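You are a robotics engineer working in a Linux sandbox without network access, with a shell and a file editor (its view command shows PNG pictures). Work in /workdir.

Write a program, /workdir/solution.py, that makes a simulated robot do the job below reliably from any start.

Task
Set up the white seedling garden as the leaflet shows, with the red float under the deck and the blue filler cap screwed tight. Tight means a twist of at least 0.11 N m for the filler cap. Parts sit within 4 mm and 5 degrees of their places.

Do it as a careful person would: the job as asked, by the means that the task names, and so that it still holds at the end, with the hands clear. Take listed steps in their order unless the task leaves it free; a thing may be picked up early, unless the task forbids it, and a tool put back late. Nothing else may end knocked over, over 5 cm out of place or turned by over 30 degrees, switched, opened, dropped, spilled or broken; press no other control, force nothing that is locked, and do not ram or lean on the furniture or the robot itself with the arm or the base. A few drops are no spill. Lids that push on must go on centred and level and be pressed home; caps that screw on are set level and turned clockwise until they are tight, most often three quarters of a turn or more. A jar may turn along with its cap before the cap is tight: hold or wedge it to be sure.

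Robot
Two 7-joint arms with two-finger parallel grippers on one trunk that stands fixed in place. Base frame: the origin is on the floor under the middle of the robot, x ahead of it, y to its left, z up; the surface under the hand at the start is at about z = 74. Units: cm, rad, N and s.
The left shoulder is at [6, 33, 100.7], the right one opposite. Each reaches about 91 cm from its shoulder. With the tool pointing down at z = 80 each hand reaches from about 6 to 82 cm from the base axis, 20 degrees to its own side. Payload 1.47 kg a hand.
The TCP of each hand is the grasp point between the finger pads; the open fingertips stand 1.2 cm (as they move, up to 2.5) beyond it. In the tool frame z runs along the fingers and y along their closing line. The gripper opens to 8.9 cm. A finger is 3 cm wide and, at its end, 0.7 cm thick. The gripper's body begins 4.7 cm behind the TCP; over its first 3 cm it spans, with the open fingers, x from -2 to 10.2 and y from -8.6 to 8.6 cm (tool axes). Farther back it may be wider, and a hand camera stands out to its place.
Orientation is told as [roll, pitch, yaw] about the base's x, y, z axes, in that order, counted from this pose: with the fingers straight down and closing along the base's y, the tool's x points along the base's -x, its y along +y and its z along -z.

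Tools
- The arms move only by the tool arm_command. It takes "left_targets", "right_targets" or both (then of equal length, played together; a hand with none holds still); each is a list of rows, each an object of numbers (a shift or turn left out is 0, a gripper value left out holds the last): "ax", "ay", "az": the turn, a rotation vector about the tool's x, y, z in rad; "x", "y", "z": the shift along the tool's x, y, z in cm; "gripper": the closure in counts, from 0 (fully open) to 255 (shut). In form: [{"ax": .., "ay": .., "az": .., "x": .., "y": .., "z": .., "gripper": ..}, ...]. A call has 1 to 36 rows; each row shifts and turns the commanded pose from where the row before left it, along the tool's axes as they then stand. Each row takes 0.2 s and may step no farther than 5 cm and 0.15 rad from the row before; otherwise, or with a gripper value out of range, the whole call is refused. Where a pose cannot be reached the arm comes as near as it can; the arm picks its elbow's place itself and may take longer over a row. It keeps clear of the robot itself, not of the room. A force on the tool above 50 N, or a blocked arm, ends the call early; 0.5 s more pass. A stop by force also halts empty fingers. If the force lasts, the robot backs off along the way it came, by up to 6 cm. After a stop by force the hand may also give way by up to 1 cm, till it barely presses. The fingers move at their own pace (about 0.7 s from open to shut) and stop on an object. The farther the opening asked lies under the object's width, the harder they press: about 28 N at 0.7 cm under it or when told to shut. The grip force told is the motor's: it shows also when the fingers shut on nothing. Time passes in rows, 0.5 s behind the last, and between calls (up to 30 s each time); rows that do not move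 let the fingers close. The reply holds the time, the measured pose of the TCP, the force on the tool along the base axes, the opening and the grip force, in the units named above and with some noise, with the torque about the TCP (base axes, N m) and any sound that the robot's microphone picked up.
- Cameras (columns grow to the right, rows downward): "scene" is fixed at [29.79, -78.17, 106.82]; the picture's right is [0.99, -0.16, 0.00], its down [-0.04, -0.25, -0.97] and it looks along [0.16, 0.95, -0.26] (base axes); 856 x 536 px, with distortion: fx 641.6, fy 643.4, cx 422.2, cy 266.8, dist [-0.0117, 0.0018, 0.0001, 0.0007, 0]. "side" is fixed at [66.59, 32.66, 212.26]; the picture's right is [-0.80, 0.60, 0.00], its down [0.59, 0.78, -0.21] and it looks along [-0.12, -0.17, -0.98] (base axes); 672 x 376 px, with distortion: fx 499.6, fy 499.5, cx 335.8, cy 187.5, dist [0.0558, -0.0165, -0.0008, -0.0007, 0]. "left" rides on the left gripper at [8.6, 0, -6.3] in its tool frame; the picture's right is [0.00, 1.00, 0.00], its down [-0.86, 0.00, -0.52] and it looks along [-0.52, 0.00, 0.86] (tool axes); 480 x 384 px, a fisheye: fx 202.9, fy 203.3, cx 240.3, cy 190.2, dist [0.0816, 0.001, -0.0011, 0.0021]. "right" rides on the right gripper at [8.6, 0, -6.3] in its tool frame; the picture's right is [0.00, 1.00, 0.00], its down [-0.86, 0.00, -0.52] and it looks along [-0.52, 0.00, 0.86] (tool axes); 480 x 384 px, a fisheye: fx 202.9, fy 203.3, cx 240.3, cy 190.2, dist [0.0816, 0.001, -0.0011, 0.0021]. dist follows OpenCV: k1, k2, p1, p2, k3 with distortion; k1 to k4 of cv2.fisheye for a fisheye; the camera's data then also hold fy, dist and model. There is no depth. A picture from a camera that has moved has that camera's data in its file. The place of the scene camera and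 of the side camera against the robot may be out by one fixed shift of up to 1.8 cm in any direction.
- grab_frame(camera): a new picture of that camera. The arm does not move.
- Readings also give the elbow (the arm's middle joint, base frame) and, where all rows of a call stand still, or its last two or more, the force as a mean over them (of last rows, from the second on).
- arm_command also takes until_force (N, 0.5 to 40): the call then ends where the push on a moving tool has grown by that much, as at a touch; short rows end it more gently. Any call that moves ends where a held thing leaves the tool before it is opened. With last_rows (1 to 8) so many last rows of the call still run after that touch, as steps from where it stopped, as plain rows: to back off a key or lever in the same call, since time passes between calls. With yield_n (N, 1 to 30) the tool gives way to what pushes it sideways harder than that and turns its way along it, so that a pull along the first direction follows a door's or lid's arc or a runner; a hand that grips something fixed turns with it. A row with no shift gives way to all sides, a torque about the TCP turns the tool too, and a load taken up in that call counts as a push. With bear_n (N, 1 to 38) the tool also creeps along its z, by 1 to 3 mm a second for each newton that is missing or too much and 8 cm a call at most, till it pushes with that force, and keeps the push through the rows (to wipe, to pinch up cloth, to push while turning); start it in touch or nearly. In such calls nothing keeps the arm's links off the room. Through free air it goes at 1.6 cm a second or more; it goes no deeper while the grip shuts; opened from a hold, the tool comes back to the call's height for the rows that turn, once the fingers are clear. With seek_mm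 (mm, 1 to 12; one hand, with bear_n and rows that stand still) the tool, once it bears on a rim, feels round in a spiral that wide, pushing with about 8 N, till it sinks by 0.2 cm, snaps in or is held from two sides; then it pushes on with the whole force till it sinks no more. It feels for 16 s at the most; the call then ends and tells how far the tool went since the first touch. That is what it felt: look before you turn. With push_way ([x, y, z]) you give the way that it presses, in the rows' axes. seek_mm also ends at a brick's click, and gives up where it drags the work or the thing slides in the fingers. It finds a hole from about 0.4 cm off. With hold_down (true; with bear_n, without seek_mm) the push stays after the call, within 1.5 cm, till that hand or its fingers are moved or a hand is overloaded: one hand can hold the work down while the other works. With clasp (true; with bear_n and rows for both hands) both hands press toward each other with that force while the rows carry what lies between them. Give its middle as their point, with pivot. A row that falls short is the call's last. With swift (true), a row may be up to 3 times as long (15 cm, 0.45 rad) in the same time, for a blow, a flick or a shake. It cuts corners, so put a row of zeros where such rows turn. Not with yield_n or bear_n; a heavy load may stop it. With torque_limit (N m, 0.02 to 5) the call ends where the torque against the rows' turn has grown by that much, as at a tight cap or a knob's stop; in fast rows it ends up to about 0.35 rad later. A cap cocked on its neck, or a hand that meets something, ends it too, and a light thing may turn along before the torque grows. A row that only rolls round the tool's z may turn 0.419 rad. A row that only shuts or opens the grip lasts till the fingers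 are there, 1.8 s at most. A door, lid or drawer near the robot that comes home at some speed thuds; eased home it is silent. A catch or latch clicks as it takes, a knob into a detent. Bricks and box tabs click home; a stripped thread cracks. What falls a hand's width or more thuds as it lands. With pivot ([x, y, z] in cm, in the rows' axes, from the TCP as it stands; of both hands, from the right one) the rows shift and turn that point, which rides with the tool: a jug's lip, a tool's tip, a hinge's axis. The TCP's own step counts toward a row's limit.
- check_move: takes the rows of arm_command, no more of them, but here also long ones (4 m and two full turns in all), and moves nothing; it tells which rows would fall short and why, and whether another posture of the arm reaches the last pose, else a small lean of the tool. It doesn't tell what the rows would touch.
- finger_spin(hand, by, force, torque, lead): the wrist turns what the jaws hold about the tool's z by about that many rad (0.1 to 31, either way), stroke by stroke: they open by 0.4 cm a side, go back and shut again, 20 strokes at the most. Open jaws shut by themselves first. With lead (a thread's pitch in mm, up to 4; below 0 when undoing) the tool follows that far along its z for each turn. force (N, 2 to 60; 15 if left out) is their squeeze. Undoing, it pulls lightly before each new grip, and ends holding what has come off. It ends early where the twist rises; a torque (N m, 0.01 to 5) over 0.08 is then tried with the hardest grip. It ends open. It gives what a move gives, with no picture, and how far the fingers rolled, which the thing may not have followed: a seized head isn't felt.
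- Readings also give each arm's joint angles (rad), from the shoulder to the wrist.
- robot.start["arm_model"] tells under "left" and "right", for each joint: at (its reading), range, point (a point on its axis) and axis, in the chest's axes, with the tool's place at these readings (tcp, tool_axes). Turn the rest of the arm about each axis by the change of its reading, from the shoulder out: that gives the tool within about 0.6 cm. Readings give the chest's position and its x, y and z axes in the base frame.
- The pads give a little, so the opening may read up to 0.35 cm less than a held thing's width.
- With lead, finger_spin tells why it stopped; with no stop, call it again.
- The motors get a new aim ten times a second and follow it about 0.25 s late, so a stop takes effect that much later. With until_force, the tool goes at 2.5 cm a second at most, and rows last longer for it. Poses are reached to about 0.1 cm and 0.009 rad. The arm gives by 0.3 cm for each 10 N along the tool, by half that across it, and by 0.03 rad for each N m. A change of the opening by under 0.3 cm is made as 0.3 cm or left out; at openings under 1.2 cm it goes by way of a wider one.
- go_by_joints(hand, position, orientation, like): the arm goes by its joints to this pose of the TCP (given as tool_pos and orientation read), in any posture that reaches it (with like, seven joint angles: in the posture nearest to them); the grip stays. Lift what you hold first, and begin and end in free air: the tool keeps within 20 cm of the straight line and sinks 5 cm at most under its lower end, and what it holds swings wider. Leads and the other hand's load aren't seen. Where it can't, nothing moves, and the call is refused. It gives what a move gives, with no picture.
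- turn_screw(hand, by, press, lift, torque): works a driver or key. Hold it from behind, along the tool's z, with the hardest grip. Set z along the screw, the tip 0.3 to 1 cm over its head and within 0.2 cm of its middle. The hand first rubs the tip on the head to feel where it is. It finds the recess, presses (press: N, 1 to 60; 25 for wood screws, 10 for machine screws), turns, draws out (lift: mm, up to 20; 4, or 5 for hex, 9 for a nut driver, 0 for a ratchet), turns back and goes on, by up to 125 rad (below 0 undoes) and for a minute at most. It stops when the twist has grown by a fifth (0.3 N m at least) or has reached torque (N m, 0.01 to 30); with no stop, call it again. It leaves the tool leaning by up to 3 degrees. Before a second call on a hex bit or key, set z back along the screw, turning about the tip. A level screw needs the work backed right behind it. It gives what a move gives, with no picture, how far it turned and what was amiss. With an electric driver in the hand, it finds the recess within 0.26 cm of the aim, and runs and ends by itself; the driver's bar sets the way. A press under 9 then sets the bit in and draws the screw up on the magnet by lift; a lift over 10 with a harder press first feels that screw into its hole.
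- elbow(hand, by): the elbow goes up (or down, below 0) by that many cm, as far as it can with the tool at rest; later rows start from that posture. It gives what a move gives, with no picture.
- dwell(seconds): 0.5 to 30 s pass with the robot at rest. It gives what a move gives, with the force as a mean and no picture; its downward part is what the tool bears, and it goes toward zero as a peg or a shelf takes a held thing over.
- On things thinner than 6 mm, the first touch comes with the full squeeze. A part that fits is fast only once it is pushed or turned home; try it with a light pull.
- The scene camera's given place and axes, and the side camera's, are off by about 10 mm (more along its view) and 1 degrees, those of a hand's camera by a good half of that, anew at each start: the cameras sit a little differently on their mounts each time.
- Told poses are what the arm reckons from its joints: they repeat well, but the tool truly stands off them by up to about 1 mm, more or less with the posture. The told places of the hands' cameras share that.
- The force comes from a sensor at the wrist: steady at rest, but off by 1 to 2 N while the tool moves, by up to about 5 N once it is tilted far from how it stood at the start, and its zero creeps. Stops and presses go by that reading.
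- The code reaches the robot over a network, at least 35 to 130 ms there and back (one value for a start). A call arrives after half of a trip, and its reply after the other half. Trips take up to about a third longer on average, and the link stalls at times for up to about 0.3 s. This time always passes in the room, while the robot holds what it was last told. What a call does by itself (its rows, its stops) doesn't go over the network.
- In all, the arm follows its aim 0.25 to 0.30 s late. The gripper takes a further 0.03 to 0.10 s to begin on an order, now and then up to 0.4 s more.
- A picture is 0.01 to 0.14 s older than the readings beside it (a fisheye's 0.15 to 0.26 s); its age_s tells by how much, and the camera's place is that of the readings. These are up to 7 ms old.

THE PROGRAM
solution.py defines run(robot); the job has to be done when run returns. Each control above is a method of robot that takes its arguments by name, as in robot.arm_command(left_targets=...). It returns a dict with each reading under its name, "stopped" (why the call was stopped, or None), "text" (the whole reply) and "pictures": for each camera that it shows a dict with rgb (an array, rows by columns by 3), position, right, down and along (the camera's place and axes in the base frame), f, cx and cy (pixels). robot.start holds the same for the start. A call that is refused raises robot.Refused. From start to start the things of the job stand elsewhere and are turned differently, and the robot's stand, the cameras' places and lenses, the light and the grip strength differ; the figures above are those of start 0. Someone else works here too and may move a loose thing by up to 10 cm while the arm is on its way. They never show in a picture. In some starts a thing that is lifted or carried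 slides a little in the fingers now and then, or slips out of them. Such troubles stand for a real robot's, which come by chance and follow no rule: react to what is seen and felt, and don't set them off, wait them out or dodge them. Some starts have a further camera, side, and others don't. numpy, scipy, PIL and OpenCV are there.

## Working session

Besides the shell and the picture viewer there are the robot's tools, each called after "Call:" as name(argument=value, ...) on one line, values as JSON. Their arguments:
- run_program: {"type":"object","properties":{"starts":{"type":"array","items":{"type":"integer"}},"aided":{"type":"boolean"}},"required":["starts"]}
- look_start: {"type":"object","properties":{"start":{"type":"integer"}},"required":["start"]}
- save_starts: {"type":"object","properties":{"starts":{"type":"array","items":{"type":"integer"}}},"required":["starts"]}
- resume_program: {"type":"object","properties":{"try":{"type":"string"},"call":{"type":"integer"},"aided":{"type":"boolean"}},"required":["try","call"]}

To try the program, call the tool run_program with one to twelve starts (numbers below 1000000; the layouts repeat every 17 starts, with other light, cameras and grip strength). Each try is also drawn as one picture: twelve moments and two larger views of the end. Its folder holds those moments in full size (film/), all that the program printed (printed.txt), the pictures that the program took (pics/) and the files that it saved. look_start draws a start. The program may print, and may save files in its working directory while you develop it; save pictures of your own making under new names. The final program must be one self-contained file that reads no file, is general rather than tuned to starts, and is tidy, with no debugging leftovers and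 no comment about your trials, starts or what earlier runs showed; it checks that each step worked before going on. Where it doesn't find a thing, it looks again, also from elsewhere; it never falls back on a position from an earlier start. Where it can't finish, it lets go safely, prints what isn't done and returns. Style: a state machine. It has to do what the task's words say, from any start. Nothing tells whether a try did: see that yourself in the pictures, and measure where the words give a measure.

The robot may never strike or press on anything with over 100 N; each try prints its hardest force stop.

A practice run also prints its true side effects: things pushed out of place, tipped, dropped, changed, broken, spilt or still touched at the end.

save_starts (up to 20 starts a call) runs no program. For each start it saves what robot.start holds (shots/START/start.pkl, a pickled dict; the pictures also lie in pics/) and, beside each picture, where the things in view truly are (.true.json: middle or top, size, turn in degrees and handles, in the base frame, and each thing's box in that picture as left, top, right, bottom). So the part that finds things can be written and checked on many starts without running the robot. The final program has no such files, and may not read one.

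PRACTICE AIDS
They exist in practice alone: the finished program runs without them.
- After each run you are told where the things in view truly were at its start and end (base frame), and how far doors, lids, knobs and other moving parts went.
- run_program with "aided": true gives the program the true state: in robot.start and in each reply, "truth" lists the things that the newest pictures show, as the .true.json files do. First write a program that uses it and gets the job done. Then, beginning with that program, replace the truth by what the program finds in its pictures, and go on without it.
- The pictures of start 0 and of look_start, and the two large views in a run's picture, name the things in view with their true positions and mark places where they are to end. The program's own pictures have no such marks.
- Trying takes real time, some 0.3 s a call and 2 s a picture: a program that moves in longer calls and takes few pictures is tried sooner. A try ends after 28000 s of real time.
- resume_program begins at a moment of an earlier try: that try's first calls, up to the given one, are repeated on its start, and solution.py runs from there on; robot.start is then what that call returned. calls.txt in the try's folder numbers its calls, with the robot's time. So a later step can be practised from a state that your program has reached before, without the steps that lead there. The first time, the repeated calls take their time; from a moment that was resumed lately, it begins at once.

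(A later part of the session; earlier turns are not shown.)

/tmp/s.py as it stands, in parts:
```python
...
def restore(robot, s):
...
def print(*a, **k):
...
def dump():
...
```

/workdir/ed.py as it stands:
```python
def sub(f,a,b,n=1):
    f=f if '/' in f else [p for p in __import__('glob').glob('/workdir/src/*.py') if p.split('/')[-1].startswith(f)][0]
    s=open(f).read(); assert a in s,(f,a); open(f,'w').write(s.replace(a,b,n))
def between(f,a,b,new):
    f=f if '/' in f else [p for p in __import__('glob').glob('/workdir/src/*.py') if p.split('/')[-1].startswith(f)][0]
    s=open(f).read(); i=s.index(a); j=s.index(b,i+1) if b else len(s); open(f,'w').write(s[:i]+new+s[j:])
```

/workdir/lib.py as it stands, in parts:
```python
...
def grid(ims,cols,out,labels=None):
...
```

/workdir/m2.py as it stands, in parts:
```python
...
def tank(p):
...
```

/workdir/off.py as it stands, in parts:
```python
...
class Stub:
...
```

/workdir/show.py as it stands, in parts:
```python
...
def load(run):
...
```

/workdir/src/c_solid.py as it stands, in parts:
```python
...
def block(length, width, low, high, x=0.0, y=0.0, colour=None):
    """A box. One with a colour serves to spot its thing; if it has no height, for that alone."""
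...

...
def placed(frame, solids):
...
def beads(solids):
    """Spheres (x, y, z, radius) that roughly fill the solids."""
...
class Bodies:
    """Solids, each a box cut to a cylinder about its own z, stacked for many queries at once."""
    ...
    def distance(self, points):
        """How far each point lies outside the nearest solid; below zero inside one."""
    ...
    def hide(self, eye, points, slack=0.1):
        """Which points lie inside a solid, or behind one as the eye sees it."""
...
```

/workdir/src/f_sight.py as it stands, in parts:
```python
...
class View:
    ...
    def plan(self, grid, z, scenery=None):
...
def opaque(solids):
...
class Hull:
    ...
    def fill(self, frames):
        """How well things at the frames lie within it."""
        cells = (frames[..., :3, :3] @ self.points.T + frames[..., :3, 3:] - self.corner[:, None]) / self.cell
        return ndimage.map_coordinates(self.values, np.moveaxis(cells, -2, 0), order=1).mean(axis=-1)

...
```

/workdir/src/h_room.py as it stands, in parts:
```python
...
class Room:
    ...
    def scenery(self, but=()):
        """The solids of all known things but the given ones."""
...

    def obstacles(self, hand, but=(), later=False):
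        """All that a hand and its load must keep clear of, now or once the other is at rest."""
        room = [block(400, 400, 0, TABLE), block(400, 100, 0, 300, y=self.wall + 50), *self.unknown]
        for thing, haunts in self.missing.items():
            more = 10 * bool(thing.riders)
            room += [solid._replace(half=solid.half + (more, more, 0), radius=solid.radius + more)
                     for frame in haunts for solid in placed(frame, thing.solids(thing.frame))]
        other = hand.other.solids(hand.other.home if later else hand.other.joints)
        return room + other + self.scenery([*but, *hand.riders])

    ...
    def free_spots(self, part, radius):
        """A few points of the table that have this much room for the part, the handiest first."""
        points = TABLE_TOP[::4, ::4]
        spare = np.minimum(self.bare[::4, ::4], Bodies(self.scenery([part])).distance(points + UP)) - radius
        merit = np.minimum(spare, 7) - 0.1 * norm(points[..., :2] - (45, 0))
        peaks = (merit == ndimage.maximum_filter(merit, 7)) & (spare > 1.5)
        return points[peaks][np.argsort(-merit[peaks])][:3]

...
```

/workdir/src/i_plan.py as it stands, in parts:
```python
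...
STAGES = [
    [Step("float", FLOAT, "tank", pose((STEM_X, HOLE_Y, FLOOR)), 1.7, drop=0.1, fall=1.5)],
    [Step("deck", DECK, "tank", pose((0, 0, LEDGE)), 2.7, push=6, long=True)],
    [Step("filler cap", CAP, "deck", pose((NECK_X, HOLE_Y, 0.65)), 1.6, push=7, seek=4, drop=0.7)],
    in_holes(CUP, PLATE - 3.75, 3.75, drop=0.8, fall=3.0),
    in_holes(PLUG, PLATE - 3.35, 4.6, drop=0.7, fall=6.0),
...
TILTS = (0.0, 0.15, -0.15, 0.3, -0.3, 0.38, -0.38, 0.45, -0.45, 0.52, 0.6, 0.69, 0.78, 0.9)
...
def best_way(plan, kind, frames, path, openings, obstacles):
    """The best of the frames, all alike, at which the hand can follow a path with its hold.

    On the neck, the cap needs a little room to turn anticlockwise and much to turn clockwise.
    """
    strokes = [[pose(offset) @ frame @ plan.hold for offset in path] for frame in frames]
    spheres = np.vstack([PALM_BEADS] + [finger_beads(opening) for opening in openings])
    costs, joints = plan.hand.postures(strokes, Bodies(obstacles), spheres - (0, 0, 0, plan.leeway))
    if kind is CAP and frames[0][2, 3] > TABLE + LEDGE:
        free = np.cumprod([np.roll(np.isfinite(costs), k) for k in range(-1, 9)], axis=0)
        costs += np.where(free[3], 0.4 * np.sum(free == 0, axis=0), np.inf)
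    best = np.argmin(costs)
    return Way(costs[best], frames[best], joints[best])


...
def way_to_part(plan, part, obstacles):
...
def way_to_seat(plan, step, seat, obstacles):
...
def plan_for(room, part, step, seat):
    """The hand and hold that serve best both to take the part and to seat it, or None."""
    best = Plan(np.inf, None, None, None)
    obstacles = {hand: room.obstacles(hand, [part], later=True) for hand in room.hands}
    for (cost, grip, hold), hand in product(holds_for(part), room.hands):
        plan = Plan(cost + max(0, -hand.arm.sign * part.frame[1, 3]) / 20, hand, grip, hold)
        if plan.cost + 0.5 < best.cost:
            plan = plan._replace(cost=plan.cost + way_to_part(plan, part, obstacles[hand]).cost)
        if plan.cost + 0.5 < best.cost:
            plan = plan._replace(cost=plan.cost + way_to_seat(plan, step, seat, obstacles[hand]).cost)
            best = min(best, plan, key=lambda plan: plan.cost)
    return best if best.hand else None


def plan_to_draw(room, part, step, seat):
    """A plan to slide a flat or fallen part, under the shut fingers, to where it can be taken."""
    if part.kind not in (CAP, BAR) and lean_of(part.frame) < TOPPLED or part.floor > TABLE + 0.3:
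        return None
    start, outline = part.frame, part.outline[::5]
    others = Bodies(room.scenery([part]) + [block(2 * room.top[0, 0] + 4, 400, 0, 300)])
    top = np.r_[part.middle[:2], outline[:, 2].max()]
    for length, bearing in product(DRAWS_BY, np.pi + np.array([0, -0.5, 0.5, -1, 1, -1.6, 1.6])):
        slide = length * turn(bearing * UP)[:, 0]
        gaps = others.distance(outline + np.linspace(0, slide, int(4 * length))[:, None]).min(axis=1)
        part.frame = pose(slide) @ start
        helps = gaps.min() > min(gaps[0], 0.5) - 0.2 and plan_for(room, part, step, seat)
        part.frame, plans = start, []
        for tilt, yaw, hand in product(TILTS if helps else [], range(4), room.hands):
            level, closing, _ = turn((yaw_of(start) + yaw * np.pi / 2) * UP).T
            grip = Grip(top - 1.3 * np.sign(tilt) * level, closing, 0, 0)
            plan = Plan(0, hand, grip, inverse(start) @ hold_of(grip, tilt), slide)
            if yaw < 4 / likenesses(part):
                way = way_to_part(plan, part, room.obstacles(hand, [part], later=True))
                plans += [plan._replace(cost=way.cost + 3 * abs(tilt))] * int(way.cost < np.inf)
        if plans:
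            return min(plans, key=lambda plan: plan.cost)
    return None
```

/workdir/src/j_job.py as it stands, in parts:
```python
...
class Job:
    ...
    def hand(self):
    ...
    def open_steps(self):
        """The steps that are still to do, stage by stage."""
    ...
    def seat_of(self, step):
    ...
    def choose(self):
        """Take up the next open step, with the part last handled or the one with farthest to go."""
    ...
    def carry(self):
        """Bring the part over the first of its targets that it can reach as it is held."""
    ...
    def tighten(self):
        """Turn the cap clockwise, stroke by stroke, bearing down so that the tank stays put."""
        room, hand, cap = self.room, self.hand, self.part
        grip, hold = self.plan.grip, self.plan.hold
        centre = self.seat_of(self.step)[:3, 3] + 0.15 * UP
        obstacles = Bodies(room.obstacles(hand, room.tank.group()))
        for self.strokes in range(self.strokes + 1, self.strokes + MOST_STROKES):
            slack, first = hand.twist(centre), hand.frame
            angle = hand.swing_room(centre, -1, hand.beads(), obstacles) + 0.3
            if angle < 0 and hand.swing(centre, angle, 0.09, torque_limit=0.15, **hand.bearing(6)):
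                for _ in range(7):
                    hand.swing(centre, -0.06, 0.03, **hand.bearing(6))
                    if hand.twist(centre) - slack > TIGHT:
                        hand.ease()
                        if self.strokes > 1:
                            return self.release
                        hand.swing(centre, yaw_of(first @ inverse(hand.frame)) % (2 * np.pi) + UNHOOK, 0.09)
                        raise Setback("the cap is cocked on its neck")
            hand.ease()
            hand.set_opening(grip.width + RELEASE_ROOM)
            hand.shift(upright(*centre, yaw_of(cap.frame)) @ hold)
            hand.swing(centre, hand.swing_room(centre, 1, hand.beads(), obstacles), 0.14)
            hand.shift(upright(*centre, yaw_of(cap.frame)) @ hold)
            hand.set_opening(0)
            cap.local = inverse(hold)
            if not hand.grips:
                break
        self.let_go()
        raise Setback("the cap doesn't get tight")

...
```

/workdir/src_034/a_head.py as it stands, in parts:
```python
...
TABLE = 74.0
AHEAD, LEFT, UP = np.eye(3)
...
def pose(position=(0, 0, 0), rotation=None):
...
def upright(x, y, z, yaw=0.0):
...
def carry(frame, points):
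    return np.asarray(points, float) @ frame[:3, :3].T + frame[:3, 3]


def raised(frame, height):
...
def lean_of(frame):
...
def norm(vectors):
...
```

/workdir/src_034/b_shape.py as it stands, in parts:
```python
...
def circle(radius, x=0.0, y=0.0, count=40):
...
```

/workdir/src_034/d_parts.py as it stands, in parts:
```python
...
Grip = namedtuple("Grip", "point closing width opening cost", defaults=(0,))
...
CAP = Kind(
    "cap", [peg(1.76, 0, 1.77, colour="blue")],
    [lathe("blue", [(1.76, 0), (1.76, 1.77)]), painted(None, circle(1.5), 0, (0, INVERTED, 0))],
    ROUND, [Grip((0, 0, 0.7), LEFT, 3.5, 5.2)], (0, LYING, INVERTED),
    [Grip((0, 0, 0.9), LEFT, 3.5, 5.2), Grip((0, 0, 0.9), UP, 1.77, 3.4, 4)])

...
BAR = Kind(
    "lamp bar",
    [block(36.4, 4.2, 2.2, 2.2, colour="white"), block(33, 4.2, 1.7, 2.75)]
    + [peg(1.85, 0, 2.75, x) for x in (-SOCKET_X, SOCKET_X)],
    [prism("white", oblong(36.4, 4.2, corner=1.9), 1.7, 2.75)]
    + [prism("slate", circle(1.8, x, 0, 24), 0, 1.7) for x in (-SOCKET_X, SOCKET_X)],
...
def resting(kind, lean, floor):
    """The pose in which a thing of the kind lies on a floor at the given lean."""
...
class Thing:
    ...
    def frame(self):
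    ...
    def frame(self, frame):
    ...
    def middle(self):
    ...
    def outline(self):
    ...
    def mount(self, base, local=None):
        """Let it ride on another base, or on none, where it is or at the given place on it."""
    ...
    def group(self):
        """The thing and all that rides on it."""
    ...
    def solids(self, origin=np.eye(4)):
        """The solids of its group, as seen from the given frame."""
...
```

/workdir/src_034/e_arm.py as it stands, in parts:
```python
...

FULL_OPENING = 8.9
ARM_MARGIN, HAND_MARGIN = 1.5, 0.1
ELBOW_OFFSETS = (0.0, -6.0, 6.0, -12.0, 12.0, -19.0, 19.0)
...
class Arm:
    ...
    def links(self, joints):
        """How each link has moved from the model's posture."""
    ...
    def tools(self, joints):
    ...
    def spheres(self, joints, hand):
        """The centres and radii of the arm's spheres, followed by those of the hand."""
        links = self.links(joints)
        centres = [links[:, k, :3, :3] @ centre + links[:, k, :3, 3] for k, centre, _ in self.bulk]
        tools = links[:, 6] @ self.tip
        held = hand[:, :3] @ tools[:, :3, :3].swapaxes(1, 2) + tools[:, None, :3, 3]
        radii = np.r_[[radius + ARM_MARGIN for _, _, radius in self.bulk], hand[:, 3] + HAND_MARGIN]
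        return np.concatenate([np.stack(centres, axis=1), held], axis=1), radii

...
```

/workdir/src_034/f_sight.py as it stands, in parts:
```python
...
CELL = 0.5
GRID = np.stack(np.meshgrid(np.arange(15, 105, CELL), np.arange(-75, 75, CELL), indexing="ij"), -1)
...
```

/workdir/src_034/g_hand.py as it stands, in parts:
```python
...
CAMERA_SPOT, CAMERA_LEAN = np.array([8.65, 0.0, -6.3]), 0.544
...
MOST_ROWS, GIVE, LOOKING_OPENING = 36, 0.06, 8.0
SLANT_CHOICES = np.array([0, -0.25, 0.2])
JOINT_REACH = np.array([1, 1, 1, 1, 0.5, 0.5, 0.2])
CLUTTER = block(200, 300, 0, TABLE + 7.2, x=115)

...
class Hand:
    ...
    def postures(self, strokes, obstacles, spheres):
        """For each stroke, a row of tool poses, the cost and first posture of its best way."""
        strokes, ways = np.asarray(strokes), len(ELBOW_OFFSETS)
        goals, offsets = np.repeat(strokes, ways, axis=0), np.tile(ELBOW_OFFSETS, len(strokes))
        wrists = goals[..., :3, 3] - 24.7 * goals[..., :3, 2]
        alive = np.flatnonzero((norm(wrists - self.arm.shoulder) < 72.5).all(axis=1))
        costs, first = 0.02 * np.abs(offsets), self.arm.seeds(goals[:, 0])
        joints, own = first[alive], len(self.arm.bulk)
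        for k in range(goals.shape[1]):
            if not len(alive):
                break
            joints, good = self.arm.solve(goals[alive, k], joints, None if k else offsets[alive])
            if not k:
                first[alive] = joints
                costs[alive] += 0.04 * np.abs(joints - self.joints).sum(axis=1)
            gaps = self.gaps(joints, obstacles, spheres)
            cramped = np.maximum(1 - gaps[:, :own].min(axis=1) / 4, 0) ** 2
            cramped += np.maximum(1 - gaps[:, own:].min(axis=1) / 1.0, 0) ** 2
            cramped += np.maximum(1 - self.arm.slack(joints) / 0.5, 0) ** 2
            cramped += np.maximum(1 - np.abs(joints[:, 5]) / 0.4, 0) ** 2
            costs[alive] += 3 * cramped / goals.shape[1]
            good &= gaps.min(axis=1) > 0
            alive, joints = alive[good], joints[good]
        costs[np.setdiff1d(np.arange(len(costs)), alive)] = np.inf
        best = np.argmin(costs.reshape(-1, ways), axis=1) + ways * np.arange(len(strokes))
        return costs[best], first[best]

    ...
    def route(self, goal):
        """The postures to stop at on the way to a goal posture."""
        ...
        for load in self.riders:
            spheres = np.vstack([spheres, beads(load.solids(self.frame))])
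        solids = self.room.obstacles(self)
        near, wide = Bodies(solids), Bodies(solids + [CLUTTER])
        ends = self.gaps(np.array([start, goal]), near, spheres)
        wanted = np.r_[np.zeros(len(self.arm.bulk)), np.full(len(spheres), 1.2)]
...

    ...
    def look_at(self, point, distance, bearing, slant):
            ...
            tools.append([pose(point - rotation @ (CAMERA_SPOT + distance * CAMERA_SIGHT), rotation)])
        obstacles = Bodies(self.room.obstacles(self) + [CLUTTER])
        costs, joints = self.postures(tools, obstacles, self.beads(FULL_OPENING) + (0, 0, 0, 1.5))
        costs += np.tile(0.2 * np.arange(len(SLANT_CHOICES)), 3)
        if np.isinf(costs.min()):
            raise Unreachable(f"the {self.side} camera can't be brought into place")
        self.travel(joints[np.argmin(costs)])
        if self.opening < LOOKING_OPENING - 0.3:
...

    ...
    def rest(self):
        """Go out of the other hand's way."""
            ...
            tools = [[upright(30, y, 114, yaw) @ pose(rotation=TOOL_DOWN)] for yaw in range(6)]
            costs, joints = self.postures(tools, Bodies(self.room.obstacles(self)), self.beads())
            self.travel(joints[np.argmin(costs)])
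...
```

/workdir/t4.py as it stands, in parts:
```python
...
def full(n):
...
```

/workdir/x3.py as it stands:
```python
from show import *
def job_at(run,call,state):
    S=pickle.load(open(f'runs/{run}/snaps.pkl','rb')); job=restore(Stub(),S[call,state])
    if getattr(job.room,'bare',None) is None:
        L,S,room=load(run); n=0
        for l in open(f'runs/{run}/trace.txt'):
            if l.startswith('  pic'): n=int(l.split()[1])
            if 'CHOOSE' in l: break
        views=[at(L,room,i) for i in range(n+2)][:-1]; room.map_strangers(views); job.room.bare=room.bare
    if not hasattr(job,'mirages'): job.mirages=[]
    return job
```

View /workdir/v/a.png

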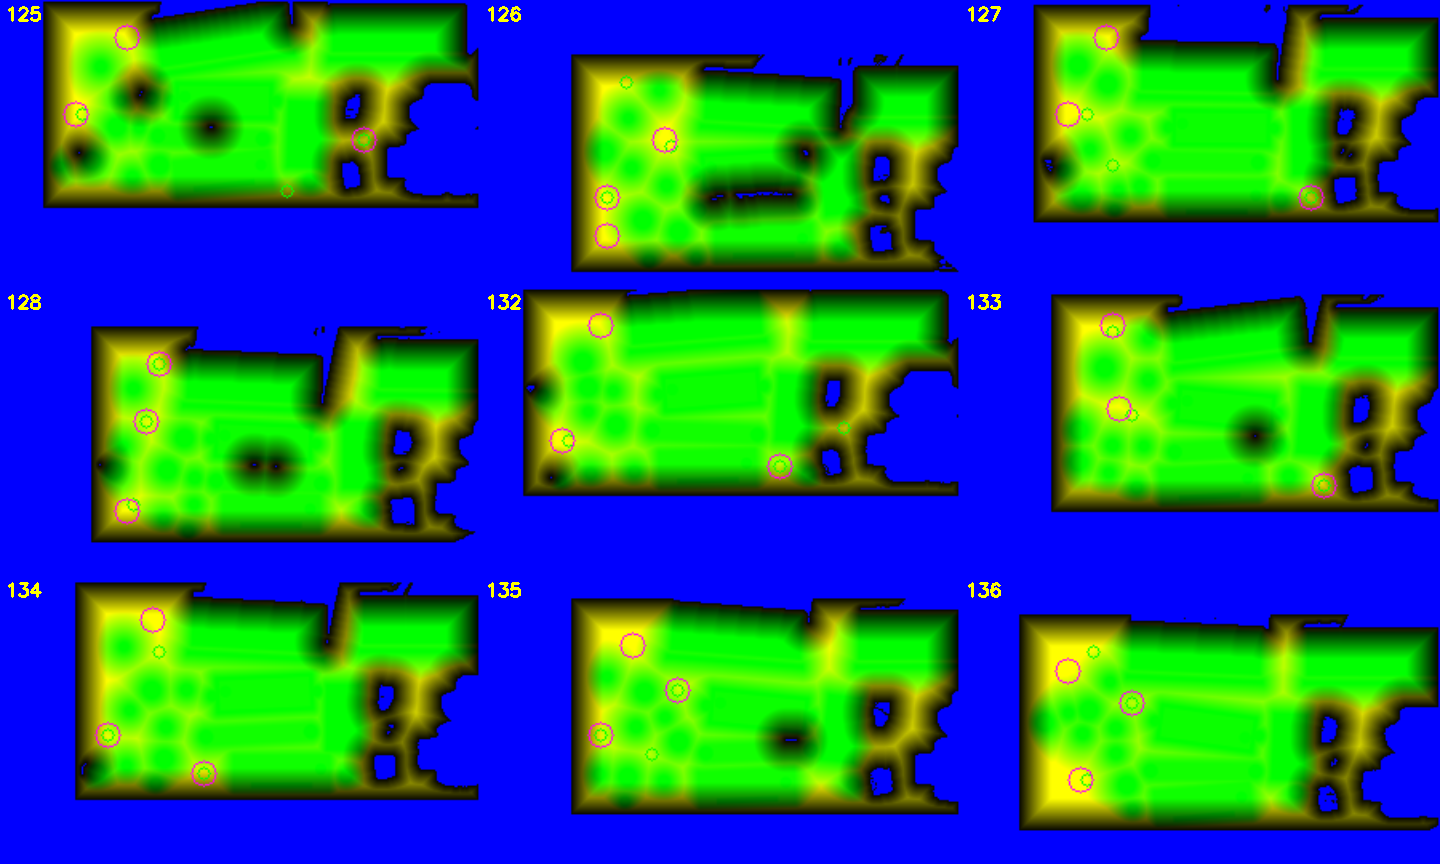

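```bash
cd /workdir && cat > e4.py <<'E'
from ed import *
sub('h','''        spare = np.minimum(self.bare[::4, ::4], Bodies(self.scenery([part])).distance(points + UP)) - radius
''','''        known = Bodies(self.scenery([part])).distance(points + UP)
        spare = np.minimum(self.bare[::4, ::4] - 2, known) - radius
''')
sub('h','''ndimage.maximum_filter(merit, 7)) & (spare > 1.5)
        return points[peaks][np.argsort(-merit[peaks])][:3]''','''ndimage.maximum_filter(merit, 5)) & (spare > 1)
        return points[peaks][np.argsort(-merit[peaks])][:5]''')
sub('d','[Grip((0, 0, 0.9), LEFT, 3.5, 5.2), Grip((0, 0, 0.9), UP, 1.77, 3.4, 4)])','[Grip((0, 0, 1.6), LEFT, 3.5, 5.2), Grip((0, 0, 0.9), UP, 1.77, 3.4, 4)])')
E
python3 e4.py; cat > z3.py <<'E'
from x3 import *
import time
for a in sys.argv[1:]:
  run,call=a.split(':'); j=job_at(run.replace('_','_start'),int(call),'choose'); room=j.room; j.plan=None
  t=time.time(); r=j.choose(); print(a,r.__name__,f'{time.time()-t:.0f}s',end=' ')
  if j.plan: print(j.step.name,j.step.base,f'{j.plan.cost:.1f}',j.hand.side,'from',j.part.middle,f'lean {lean_of(j.part.frame):.2f} tilt {np.pi-lean_of(j.part.frame@j.plan.hold):.2f} to',j.seat_of(j.step)[:3,3],f'lean {lean_of(j.seat_of(j.step)):.2f}',j.plan.slide,j.plan.grip.point)
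  else: print()
E
python3 z3.py 034_132:218 034_132:153 034_131:83 & python3 z3.py 034_133:126 034_133:85 034_126:85 034_129:85; wait
```

```text
034_133:126 approach 0s float None 5.2 right from [ 46.55 -41.93  74.86] lean 1.71 tilt 0.60 to [65. 17. 74.] lean 0.00 None (0, 0, 6.0)
034_133:85 approach 0s float None 5.2 right from [ 48.7  -31.89  74.86] lean 1.71 tilt 0.60 to [65. 17. 74.] lean 0.00 None (0, 0, 6.0)
034_132:218 approach 1s cap None 6.0 right from [48.59  4.86 75.76] lean 1.57 tilt 1.00 to [49. -1. 74.] lean 0.00 None (0, 0, 1.6)
034_132:153 search 0s Traceback (most recent call last):
  File "/workdir/z3.py", line 4, in <module>
    run,call=a.split(':'); j=job_at(run.replace('_','_start'),int(call),'choose'); room=j.room; j.plan=None
                             ~~~~~~^^^^^^^^^^^^^^^^^^^^^^^^^^^^^^^^^^^^^^^^^^^^^^
  File "/workdir/x3.py", line 3, in job_at
    S=pickle.load(open(f'runs/{run}/snaps.pkl','rb')); job=restore(Stub(),S[call,state])
                                                                          ~^^^^^^^^^^^^
KeyError: (85, 'choose')
Traceback (most recent call last):
  File "/workdir/z3.py", line 4, in <module>
    run,call=a.split(':'); j=job_at(run.replace('_','_start'),int(call),'choose'); room=j.room; j.plan=None
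                             ~~~~~~^^^^^^^^^^^^^^^^^^^^^^^^^^^^^^^^^^^^^^^^^^^^^^
  File "/workdir/x3.py", line 3, in job_at
    S=pickle.load(open(f'runs/{run}/snaps.pkl','rb')); job=restore(Stub(),S[call,state])
                                                                          ~^^^^^^^^^^^^
KeyError: (83, 'choose')
```

```bash
cd /workdir && cat > e5.py <<'E'
from ed import *
between('g','''        obstacles = Bodies(self.room.obstacles(self) + [CLUTTER])''','''        if np.isinf(costs.min()):''','''        obstacles = Bodies(self.room.obstacles(self) + [CLUTTER])
        costs, joints = self.postures(tools, obstacles, self.beads(FULL_OPENING) + (0, 0, 0, 1.5))
        scenery = opaque(self.room.scenery())
        costs += [4 * scenery.hide(carry(tool, CAMERA_SPOT), point)[0] for tool, in tools]
        costs += np.tile(SLANT_COSTS, 3)
''')
sub('g','SLANT_CHOICES = np.array([0, -0.25, 0.2])','SLANT_CHOICES, SLANT_COSTS = np.array([0, -0.25, 0.2, -0.5]), (0, 0.2, 0.4, 3)')
E
python3 e5.py; cat rooms.py; ls -la rooms.pkl; cat dev/skip.py
```

```text
"""cache surveyed rooms of all layouts from logged surveys -> rooms.pkl"""
from show import *
out={}
for n in range(51,68):
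    folder=glob.glob(f'runs/{"007" if n<63 else "020"}_start{n}')[0]
    room,V=replay(folder)
    if n>=63: V=V[:17]
    start=pickle.load(open(folder+'/log.pkl','rb'))[0][1]
    deck=Thing(DECK); tank=Thing(TANK); deck.frame=spot(deck,V,[],STANDING,((20,80),(-40,40)))[0][0]
    room.orient(deck,V[2:3],with_mount(1)); room.things.append(deck)
    room.calibrate(room.right,deck,V,1); room.calibrate(room.left,deck,V,.1); room.find_table([v for v in V if v.hand is room.left])
    miss=room.add(lambda:Thing(BAR),V)+room.add(lambda:tank,V)+room.add(loaded_rack,V); room.orient(tank,V,standing(.3))
    miss+=room.add(leaflet,V,2,((tank.frame[0,3]+5,room.top[0,1]-10),room.top[1]),yaws=np.arange(-1.8,-1.3,.05)); room.unknown=[]
    for kind,c in ((FLOAT,1),(CAP,1),(CUP,3),(PLUG,3),(DOME,3)): miss+=room.add(lambda:Thing(kind),V,c)
    out[n%17]=(start,room_state(room))
    print(n%17,[m.name for m in miss],'wall',room.wall,'tank',xyy(tank.frame).round(),*[f"{t.name} {t.frame[:2,3].round()}" for t in room.things if t.kind in (CAP,FLOAT,BAR,RACK)],flush=True)
pickle.dump(out,open('rooms.pkl','wb'))
-rw-r--r-- 1 agent agent 132834 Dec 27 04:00 rooms.pkl
def _run(job, state):
    n = 0
    while state:
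        try: state = state()
        except (Setback, job.room.robot.Refused) as t:
            note('SETBACK', t); n += 1; state = job.choose
            if n > 4 or not job.step or job.step.name in ('float', 'deck'): print('stop', job.step and job.step.name, str(t)[:60]); return
            print(job.step.name, str(t)[:70]); DEV['state'] = 'skip'
            if job.plan:
                h = job.hand; h.picture(); h.set_opening(6.5)
                if h.riders: job.part.mount(None)
                h.shift(raised(h.frame, 5)); h.picture()
            job.placed[job.step.name] = job.part
            if job.part in job.room.things: job.part.mount(None); job.part.frame = pose((0, 0, 0))
Job.run = _run
```

```bash
cd /workdir && cat > mkjobs.py <<'E'
from x3 import *
out={}
for n in range(113,130):
    run=f"{'032' if n<125 else '034'}_start{n}"; S=pickle.load(open(f'runs/{run}/snaps.pkl','rb')); k=[k for k in S if k[1]=='choose'][0]
    out[n%17]=(S[k],job_at(run,*k).room.bare)
pickle.dump(out,open('jobs.pkl','wb'))
E
python3 mkjobs.py; cat > plans.py <<'E'
"""plans.py [layouts] : offline planner check through all steps"""
from show import *
J=pickle.load(open('jobs.pkl','rb')); import builtins; SAY=[]
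def print(*a,**k): builtins.print(*a,**k) if k else SAY.append(a)
def make(n):
    job=restore(Stub(),J[n][0]); job.room.bare=J[n][1]; job.mirages=[]; return job.room,job
def advance(job):
    """one planned move; returns a letter"""
    job.setbacks=0; r=job.choose()
    if r!=job.approach: return None
    if job.plan.slide is not None: job.part.frame=pose(job.plan.slide)@job.part.frame; return 'D'
    if not job.step.base:
        way=way_to_seat(job.plan,job.step,job.step.seat,job.room.obstacles(job.hand,[job.part],later=True)); job.part.mount(None); job.part.frame=raised(way.frame,-job.step.drop); return 'U' if lean_of(way.frame)<.1 else 'L'
    job.part.mount(job.placed[job.step.base],job.step.seat); job.placed[job.step.name]=job.part; return 'S'
if __name__=='__main__':
  for n in map(int,sys.argv[1:]):
    room,job=make(n); o=f'{n}:'; t0=time.time()
    while job.open_steps():
        r=advance(job)
        if not r: o+=f' [NO {SAY[-1:]}]'; break
        p=job.plan; t=np.arcsin(p.hold[2,0])
        if p.cost>2.6 or r!='S' or job.step.kind in (CAP,BAR): o+=f" {job.step.name[:3]}{p.hand.side[0].upper()}{t*100:+.0f}/{p.cost:.1f}{r.strip('S')}"
    print(o,round(time.time()-t0),flush=True)
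E
cat > sim.py <<'E'
"""sim.py seed count kinds.. : planner coverage for parts dropped on the table"""
from plans import *
def case(seed,name):
    r=np.random.default_rng(seed); n=int(r.integers(17)); room,job=make(n)
    steps=[s for st in STAGES for s in st]; cand=[s for s in steps if name in s.name and (s.kind.name.endswith(name))]; step=cand[r.integers(len(cand))]
    for s in steps:
        free=[t for t in room.things if t.kind is s.kind and t not in job.placed.values()]; part=free[r.integers(len(free))]
        if s is step: break
        part.mount(job.placed[s.base],s.seat); job.placed[s.name]=part
    a,b=part.frame[:2,3],job.seat_of(step)[:2,3]; part.mount(None); others=Bodies(room.scenery([part]))
    for _ in range(300):
        u=r.uniform(0,1); p=a+u*(b-a)+r.normal(size=2)*4; leans=[l for l in part.kind.leans for _ in range(3 if 0<l<3 else 1)]; lean=leans[r.integers(len(leans))]
        part.frame=upright(0,0,0,r.uniform(0,6.28))@resting(part.kind,lean,TABLE); part.frame=pose((*(p-part.middle[:2]),0))@part.frame
        c=((part.outline[:,:2]-GRID[0,0])/CELL).astype(int)
        if others.distance(part.outline).min()>0 and (c<GRID.shape[:2]).all() and room.bare[c[:,0],c[:,1]].min()>0: break
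    job.part=part; return n,room,job,part
if __name__=='__main__':
  seed,count=int(sys.argv[1]),int(sys.argv[2])
  for name in sys.argv[3:]:
    res=[]
    for k in range(seed,seed+count):
        n,room,job,part=case(k,name); o=''; first=f'{part.middle[:2].round()} lean {lean_of(part.frame):.1f}'; t0=time.time()
        while part not in job.placed.values() and len(o)<7:
            x=advance(job); o+=(x or '!') if job.part is part or not x else x.lower()
            if not x: break
        res.append(o)
        if not o.endswith('S'): print(' ',name,'seed',k,'layout',n,first,o,f'{time.time()-t0:.0f}s',flush=True)
    print(name,sum(o.endswith('S') for o in res),'/',count,' '.join(res),flush=True)
E
(timeout 560 python3 plans.py 0 1 2 3 4 5 6 7 8 > p1.txt 2>&1 &  timeout 560 python3 plans.py 9 10 11 12 13 14 15 16 > p2.txt 2>&1; wait); cat p1.txt p2.txt
```

```text
0: filR+0/0.7 lamL+0/0.3 10
1: filR+0/0.5 lamR+0/0.5 15
2: filR+0/0.6 netL+52/2.6 lamR+0/0.9 18
3: filR-45/3.1D filR+15/1.6 lamR+0/0.9 22
4: filR+0/0.6 lamL+0/1.8 12
5: filR+0/0.5 lamR+15/1.4 13
6: filR+30/1.5 posR+78/3.4 lamL+0/0.1D lamL+78/3.1 32
7: filR-30/1.6 lamR+0/1.2 15
8: filR+0/0.5 lamL+0/0.1D lamR+0/0.3 18
9: filR+0/0.8 lamR+0/0.5 12
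10: filR+0/0.7 lamR+0/0.3 16
11: filR+15/1.0 lamL-15/1.3 16
12: filR+15/1.1 netL+60/2.8 lamR+30/2.4 21
13: filR+30/1.8 lamL+60/2.6 16
14: filR+0/0.5 pluL+69/3.0 lamR+0/0.8 18
15: filR+0/0.5 lamR+0/1.2 23
16: filR+0/0.5 lamR+0/0.4 20
```

```bash
cd /workdir && (timeout 1500 python3 sim.py 0 20 cup plug dome float > p1.txt 2>&1 &  timeout 1500 python3 sim.py 0 20 marker post cap > p2.txt 2>&1; wait); cat p1.txt p2.txt
```

```text
Still running in the background as job /tmp/bash_jobs.1000/4f560004c6c1 (pid 10003).
```

```bash
cd /workdir && cat p1.txt p2.txt
```

```text
No hand has a way to take the net cup from where it seems to be.
  cup seed 15 layout 15 [64. 10.] lean 0.0 ! 85s
cup 19 / 20 US LUS US US US US US S LUS US LUS LUS LUS LUS S ! LUS S US S
plug 20 / 20 US DUS LUS LUS US DUS US DUS LUS LUS LUS US S DUS US LUS LUS US US LUS
dome 20 / 20 S LUS S LUS S S US US LUS LUS DUS S S US LUS S LUS S US US
No hand has a way to take the float from where it seems to be.
  float seed 0 layout 14 [ 57. -16.] lean 1.6 ! 68s
No hand has a way to take the purple marker from where it seems to be.
  marker seed 1 layout 8 [ 55. -11.] lean 1.6 s! 533s
No hand has a way to take the green marker from where it seems to be.
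  marker seed 2 layout 14 [ 56. -18.] lean 1.6 ss! 523s
```

```bash
cd /workdir && kill -- -$(cat /tmp/bash_jobs.1000/4f560004c6c1/pid); pkill -f sim.py; cat > top.py <<'E'
from sim import *
def topview(room,part,c=None,half=26,size=420):
    c=part.middle[:2] if c is None else c
    g=np.stack(np.meshgrid(np.linspace(half,-half,size),np.linspace(half,-half,size),indexing='ij'),-1)+c
    im=np.full((size,size,3),235,np.uint8); B=Bodies(room.scenery([part])); P=Bodies(part.solids())
    for z in (0.2,1,2,3.5,5,6.8,9,12,16):
        m=B.distance(np.dstack([g,np.full((size,size),TABLE+z)])[::2,::2])<0; m=cv2.resize(m.astype(np.uint8),(size,size))>0; im[m]=int(200-z*11)
    for q in part.outline:
        u=(c+half-q[:2])/(2*half)*size; cv2.circle(im,(int(u[1]),int(u[0])),1,(255,0,0),-1)
    return im
if __name__=='__main__':
    ims=[]
    for a in sys.argv[1:]:
        name,k=a.split(':'); n,room,job,part=case(int(k),name); ims.append(topview(room,part))
    lib.grid(ims,4,'v/a.png',sys.argv[1:])
E
python3 top.py marker:1 marker:2 float:0 cup:15
```

```text
(no output)
```

View /workdir/v/a.png

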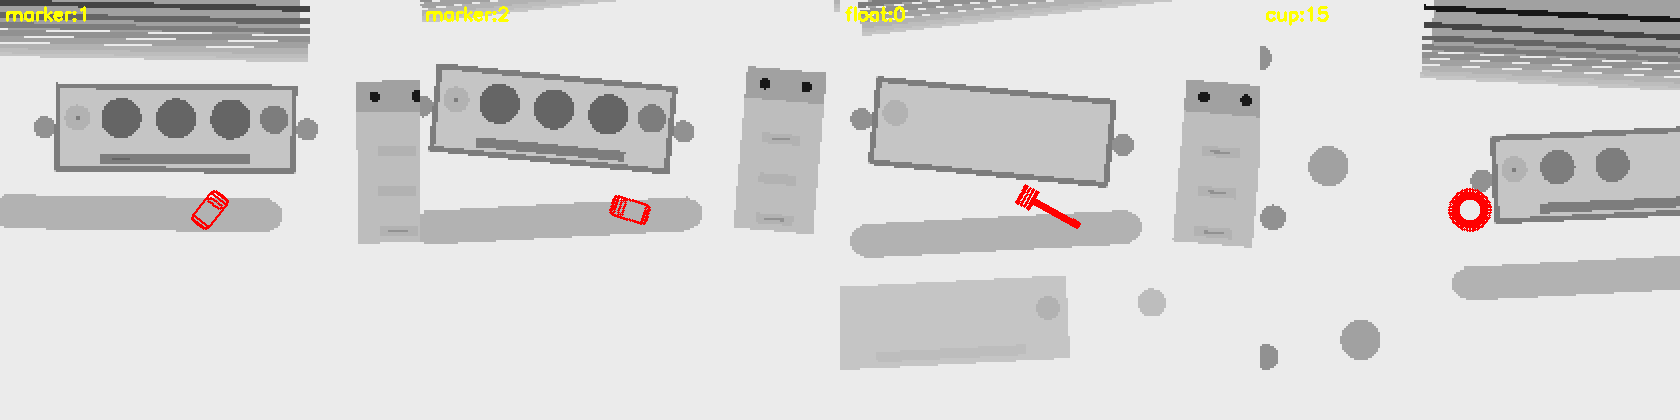

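```bash
cd /workdir && cat > e6.py <<'E'
from ed import *
sub('g','''        goals, offsets = np.repeat(strokes, ways, axis=0), np.tile(ELBOW_OFFSETS, len(strokes))
        wrists = goals[..., :3, 3] - 24.7 * goals[..., :3, 2]
        alive = np.flatnonzero((norm(wrists - self.arm.shoulder) < 72.5).all(axis=1))
''','''        goals, offsets = np.repeat(strokes, ways, axis=0), np.tile(ELBOW_OFFSETS, len(strokes))
        near = norm(strokes[..., :3, 3] - WRIST * strokes[..., :3, 2] - self.arm.shoulder) < 72.5
        clear = obstacles.distance(carry(strokes[:, -1], spheres[:, :3])) > spheres[:, 3]
        alive = np.flatnonzero(np.repeat(near.all(axis=1) & clear.all(axis=1), ways))
''')
sub('a','''    return np.asarray(points, float) @ frame[:3, :3].T + frame[:3, 3]
''','''    """Points of a frame, or of each of a stack of frames, in the axes that it is given in."""
    shift = frame[:3, 3] if frame.ndim == 2 else frame[..., None, :3, 3]
    return np.asarray(points, float) @ frame[..., :3, :3].swapaxes(-1, -2) + shift
''')
sub('e','''        tools = links[:, 6] @ self.tip
        held = hand[:, :3] @ tools[:, :3, :3].swapaxes(1, 2) + tools[:, None, :3, 3]
''','''        held = carry(links[:, 6] @ self.tip, hand[:, :3])
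''')
sub('e','24.7 *','WRIST *',2)
sub('e','FULL_OPENING = 8.9','FULL_OPENING, WRIST = 8.9, 24.7')
sub('f','''        cells = (frames[..., :3, :3] @ self.points.T + frames[..., :3, 3:] - self.corner[:, None]) / self.cell
        return ndimage.map_coordinates(self.values, np.moveaxis(cells, -2, 0), order=1).mean(axis=-1)''','''        cells = (carry(frames, self.points) - self.corner) / self.cell
        return ndimage.map_coordinates(self.values, np.moveaxis(cells, -1, 0), order=1).mean(axis=-1)''')
sub('h','''    def obstacles(self, hand, but=(), later=False):
        """All that a hand and its load must keep clear of, now or once the other is at rest."""
        room = [block(400, 400, 0, TABLE), block(400, 100, 0, 300, y=self.wall + 50), *self.unknown]
''','''    def obstacles(self, hand, but=(), later=False, floor=TABLE):
        """All that a hand and its load must keep clear of, now or once the other is at rest."""
        room = [block(400, 400, 0, TABLE), block(200, 300, 0, floor, x=115),
                block(400, 100, 0, 300, y=self.wall + 50), *self.unknown]
''')
sub('h','return room + other + self.scenery([*but, *hand.riders])','return Bodies(room + other + self.scenery([*but, *hand.riders]))')
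sub('g','CLUTTER = block(200, 300, 0, TABLE + 7.2, x=115)','# Things of no known kind stand no higher than this.\nCLUTTER = TABLE + 7.2')
sub('g','''        solids = self.room.obstacles(self)
        near, wide = Bodies(solids), Bodies(solids + [CLUTTER])
''','''        near, wide = self.room.obstacles(self), self.room.obstacles(self, floor=CLUTTER)
''')
sub('g','Bodies(self.room.obstacles(self) + [CLUTTER])','self.room.obstacles(self, floor=CLUTTER)')
sub('g','Bodies(self.room.obstacles(self))','self.room.obstacles(self)')
sub('i','Bodies(obstacles)','obstacles')
sub('j','Bodies(room.obstacles(hand, room.tank.group()))','room.obstacles(hand, room.tank.group())')
sub('i','''        for tilt, yaw, hand in product(TILTS if helps else [], range(4), room.hands):
''','''        for hand, tilt, yaw in product(room.hands, TILTS if helps else [], range(4)):
''')
sub('i','way_to_part(plan, part, room.obstacles(hand, [part], later=True))\n                plans','way_to_part(plan, part, obstacles[hand])\n                plans')
sub('i','''    top = np.r_[part.middle[:2], outline[:, 2].max()]
''','''    obstacles = {hand: room.obstacles(hand, [part], later=True) for hand in room.hands}
    top = np.r_[part.middle[:2], outline[:, 2].max()]
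''')
E
python3 e6.py; grep -n "obstacles(" src/*.py | grep Bodies; (timeout 500 python3 plans.py 3 6 8 12 > p1.txt 2>&1 &  timeout 500 python3 -m cProfile -s cumtime sim.py 2 1 marker > p2.txt 2>&1; wait); cat p1.txt; head -40 p2.txt | cut -c1-150
```

```text
3: filR-45/3.1D filR+15/1.6 lamR+0/0.9 22
6: filR+30/1.5 posR+78/3.4 lamL+0/0.1D lamL+78/3.1 26
8: filR+0/0.5 lamL+0/0.1D lamR+0/0.3 13
12: filR+15/1.1 netL+60/2.8 lamR+30/2.4 21
No hand has a way to take the green marker from where it seems to be.
  marker seed 2 layout 14 [ 56. -18.] lean 1.6 ss! 490s
marker 0 / 1 ss!
         230131226 function calls (230091738 primitive calls) in 491.111 seconds

   Ordered by: cumulative time

   ncalls  tottime  percall  cumtime  percall filename:lineno(function)
    444/1    0.007    0.000  491.320  491.320 {built-in method builtins.exec}
        1    0.000    0.000  491.320  491.320 sim.py:1(<module>)
        3    0.000    0.000  490.416  163.472 plans.py:7(advance)
        3    0.001    0.000  490.416  163.472 j_job.py:118(choose)
       22    0.914    0.042  488.215   22.192 i_plan.py:138(plan_to_draw)
    32180    1.670    0.000  470.960    0.015 i_plan.py:84(best_way)
    32180    6.692    0.000  465.431    0.014 g_hand.py:75(postures)
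    30370    0.593    0.000  450.870    0.015 i_plan.py:108(way_to_part)
    52310   62.822    0.001  303.390    0.006 e_arm.py:84(solve)
    52310    2.754    0.000  131.084    0.003 g_hand.py:66(gaps)
   137280   97.678    0.001  122.599    0.001 c_solid.py:47(distance)
  1693668   42.010    0.000  118.832    0.000 numeric.py:1556(cross)
      354    0.227    0.001  111.082    0.314 i_plan.py:124(plan_for)
  5081004   19.083    0.000   68.464    0.000 numeric.py:1482(moveaxis)
 10162073   26.532    0.000   41.103    0.000 numeric.py:1420(normalize_axis_tuple)
   743226   30.917    0.000   34.133    0.000 e_arm.py:55(links)
   690164   13.169    0.000   25.127    0.000 _linalg.py:382(solve)
  2347425    3.452    0.000   25.071    0.000 a_head.py:87(norm)
     1810    0.159    0.000   24.297    0.013 i_plan.py:116(way_to_seat)
   137280   20.625    0.000   22.487    0.000 c_solid.py:42(local)
  2347425   13.069    0.000   21.202    0.000 _linalg.py:2623(norm)
  1589158    1.238    0.000   18.519    0.000 einsumfunc.py:1057(einsum)
  1589158   17.281    0.000   17.281    0.000 {built-in method numpy._core._multiarray_umath.c_einsum}
  5221539   15.060    0.000   15.060    0.000 {method 'reduce' of 'numpy.ufunc' objects}
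    53062    5.135    0.000   13.289    0.000 e_arm.py:67(spheres)
   768641    3.136    0.000   11.860    0.000 a_head.py:91(unit)
  2004073    6.626    0.000    8.969    0.000 _twodim_base_impl.py:176(eye)
   898994    2.145    0.000    7.412    0.000 fromnumeric.py:2338(sum)
  1008416    3.378    0.000    7.342    0.000 fromnumeric.py:69(_wrapreduction)
 20324146    4.949    0.000    7.260    0.000 numeric.py:1469(<genexpr>)
    26076    0.898    0.000    7.167    0.000 i_plan.py:54(hold_of)
36917460/36916143    5.572    0.000    5.572    0.000 {built-in method builtins.len}
```

```bash
cd /workdir && cat > e7.py <<'E'
from ed import *
sub('g','''        clear = obstacles.distance(carry(strokes[:, -1], spheres[:, :3])) > spheres[:, 3]
        alive = np.flatnonzero(np.repeat(near.all(axis=1) & clear.all(axis=1), ways))
''','''        lowest = strokes[:, np.argmin(strokes[0, :, 2, 3])]
        clear = obstacles.distance(carry(lowest, spheres[:, :3])) > spheres[:, 3]
        alive = np.flatnonzero(np.repeat(near.all(axis=1) & clear.all(axis=1), ways))
''')
E
python3 e7.py; (timeout 570 python3 sim.py 0 20 post cap > p1.txt 2>&1 &  timeout 570 python3 sim.py 2 14 marker > p2.txt 2>&1; wait); cat p1.txt p2.txt | grep -v "^No hand" | cut -c1-150
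```

```text
  post seed 8 layout 12 [ 63. -10.] lean 1.6 s! 87s
  post seed 11 layout 2 [ 66. -30.] lean 1.6 s! 18s
  post seed 12 layout 10 [55. -4.] lean 1.6 s! 102s
  post seed 14 layout 2 [ 66. -30.] lean 1.6 ! 5s
post 16 / 20 S S S sDS S S DS S s! DS DS s! s! S ! S S S S S
  cap seed 8 layout 12 [ 72. -27.] lean 0.0 ! 2s
  cap seed 9 layout 7 [ 28. -31.] lean 3.1 LLLLLLL 68s
  marker seed 2 layout 14 [ 56. -18.] lean 1.6 ss! 95s
  marker seed 4 layout 12 [ 61. -16.] lean 1.6 ! 28s
  marker seed 6 layout 7 [ 42. -23.] lean 1.6 s! 48s
  marker seed 7 layout 16 [ 55. -30.] lean 1.6 s! 4s
  marker seed 8 layout 12 [ 62. -11.] lean 1.6 ss! 117s
  marker seed 13 layout 15 [ 55. -11.] lean 1.6 ! 69s
  marker seed 14 layout 2 [ 60. -22.] lean 1.6 ! 24s
marker 7 / 14 ss! DS ! DS s! s! ss! S DS DS S ! ! S
```

```bash
cd /workdir && python3 top.py post:8 post:11 post:12 post:14 cap:8 cap:9 marker:4 marker:6 marker:7 marker:8 marker:13 marker:14
```

```text
(no output)
```

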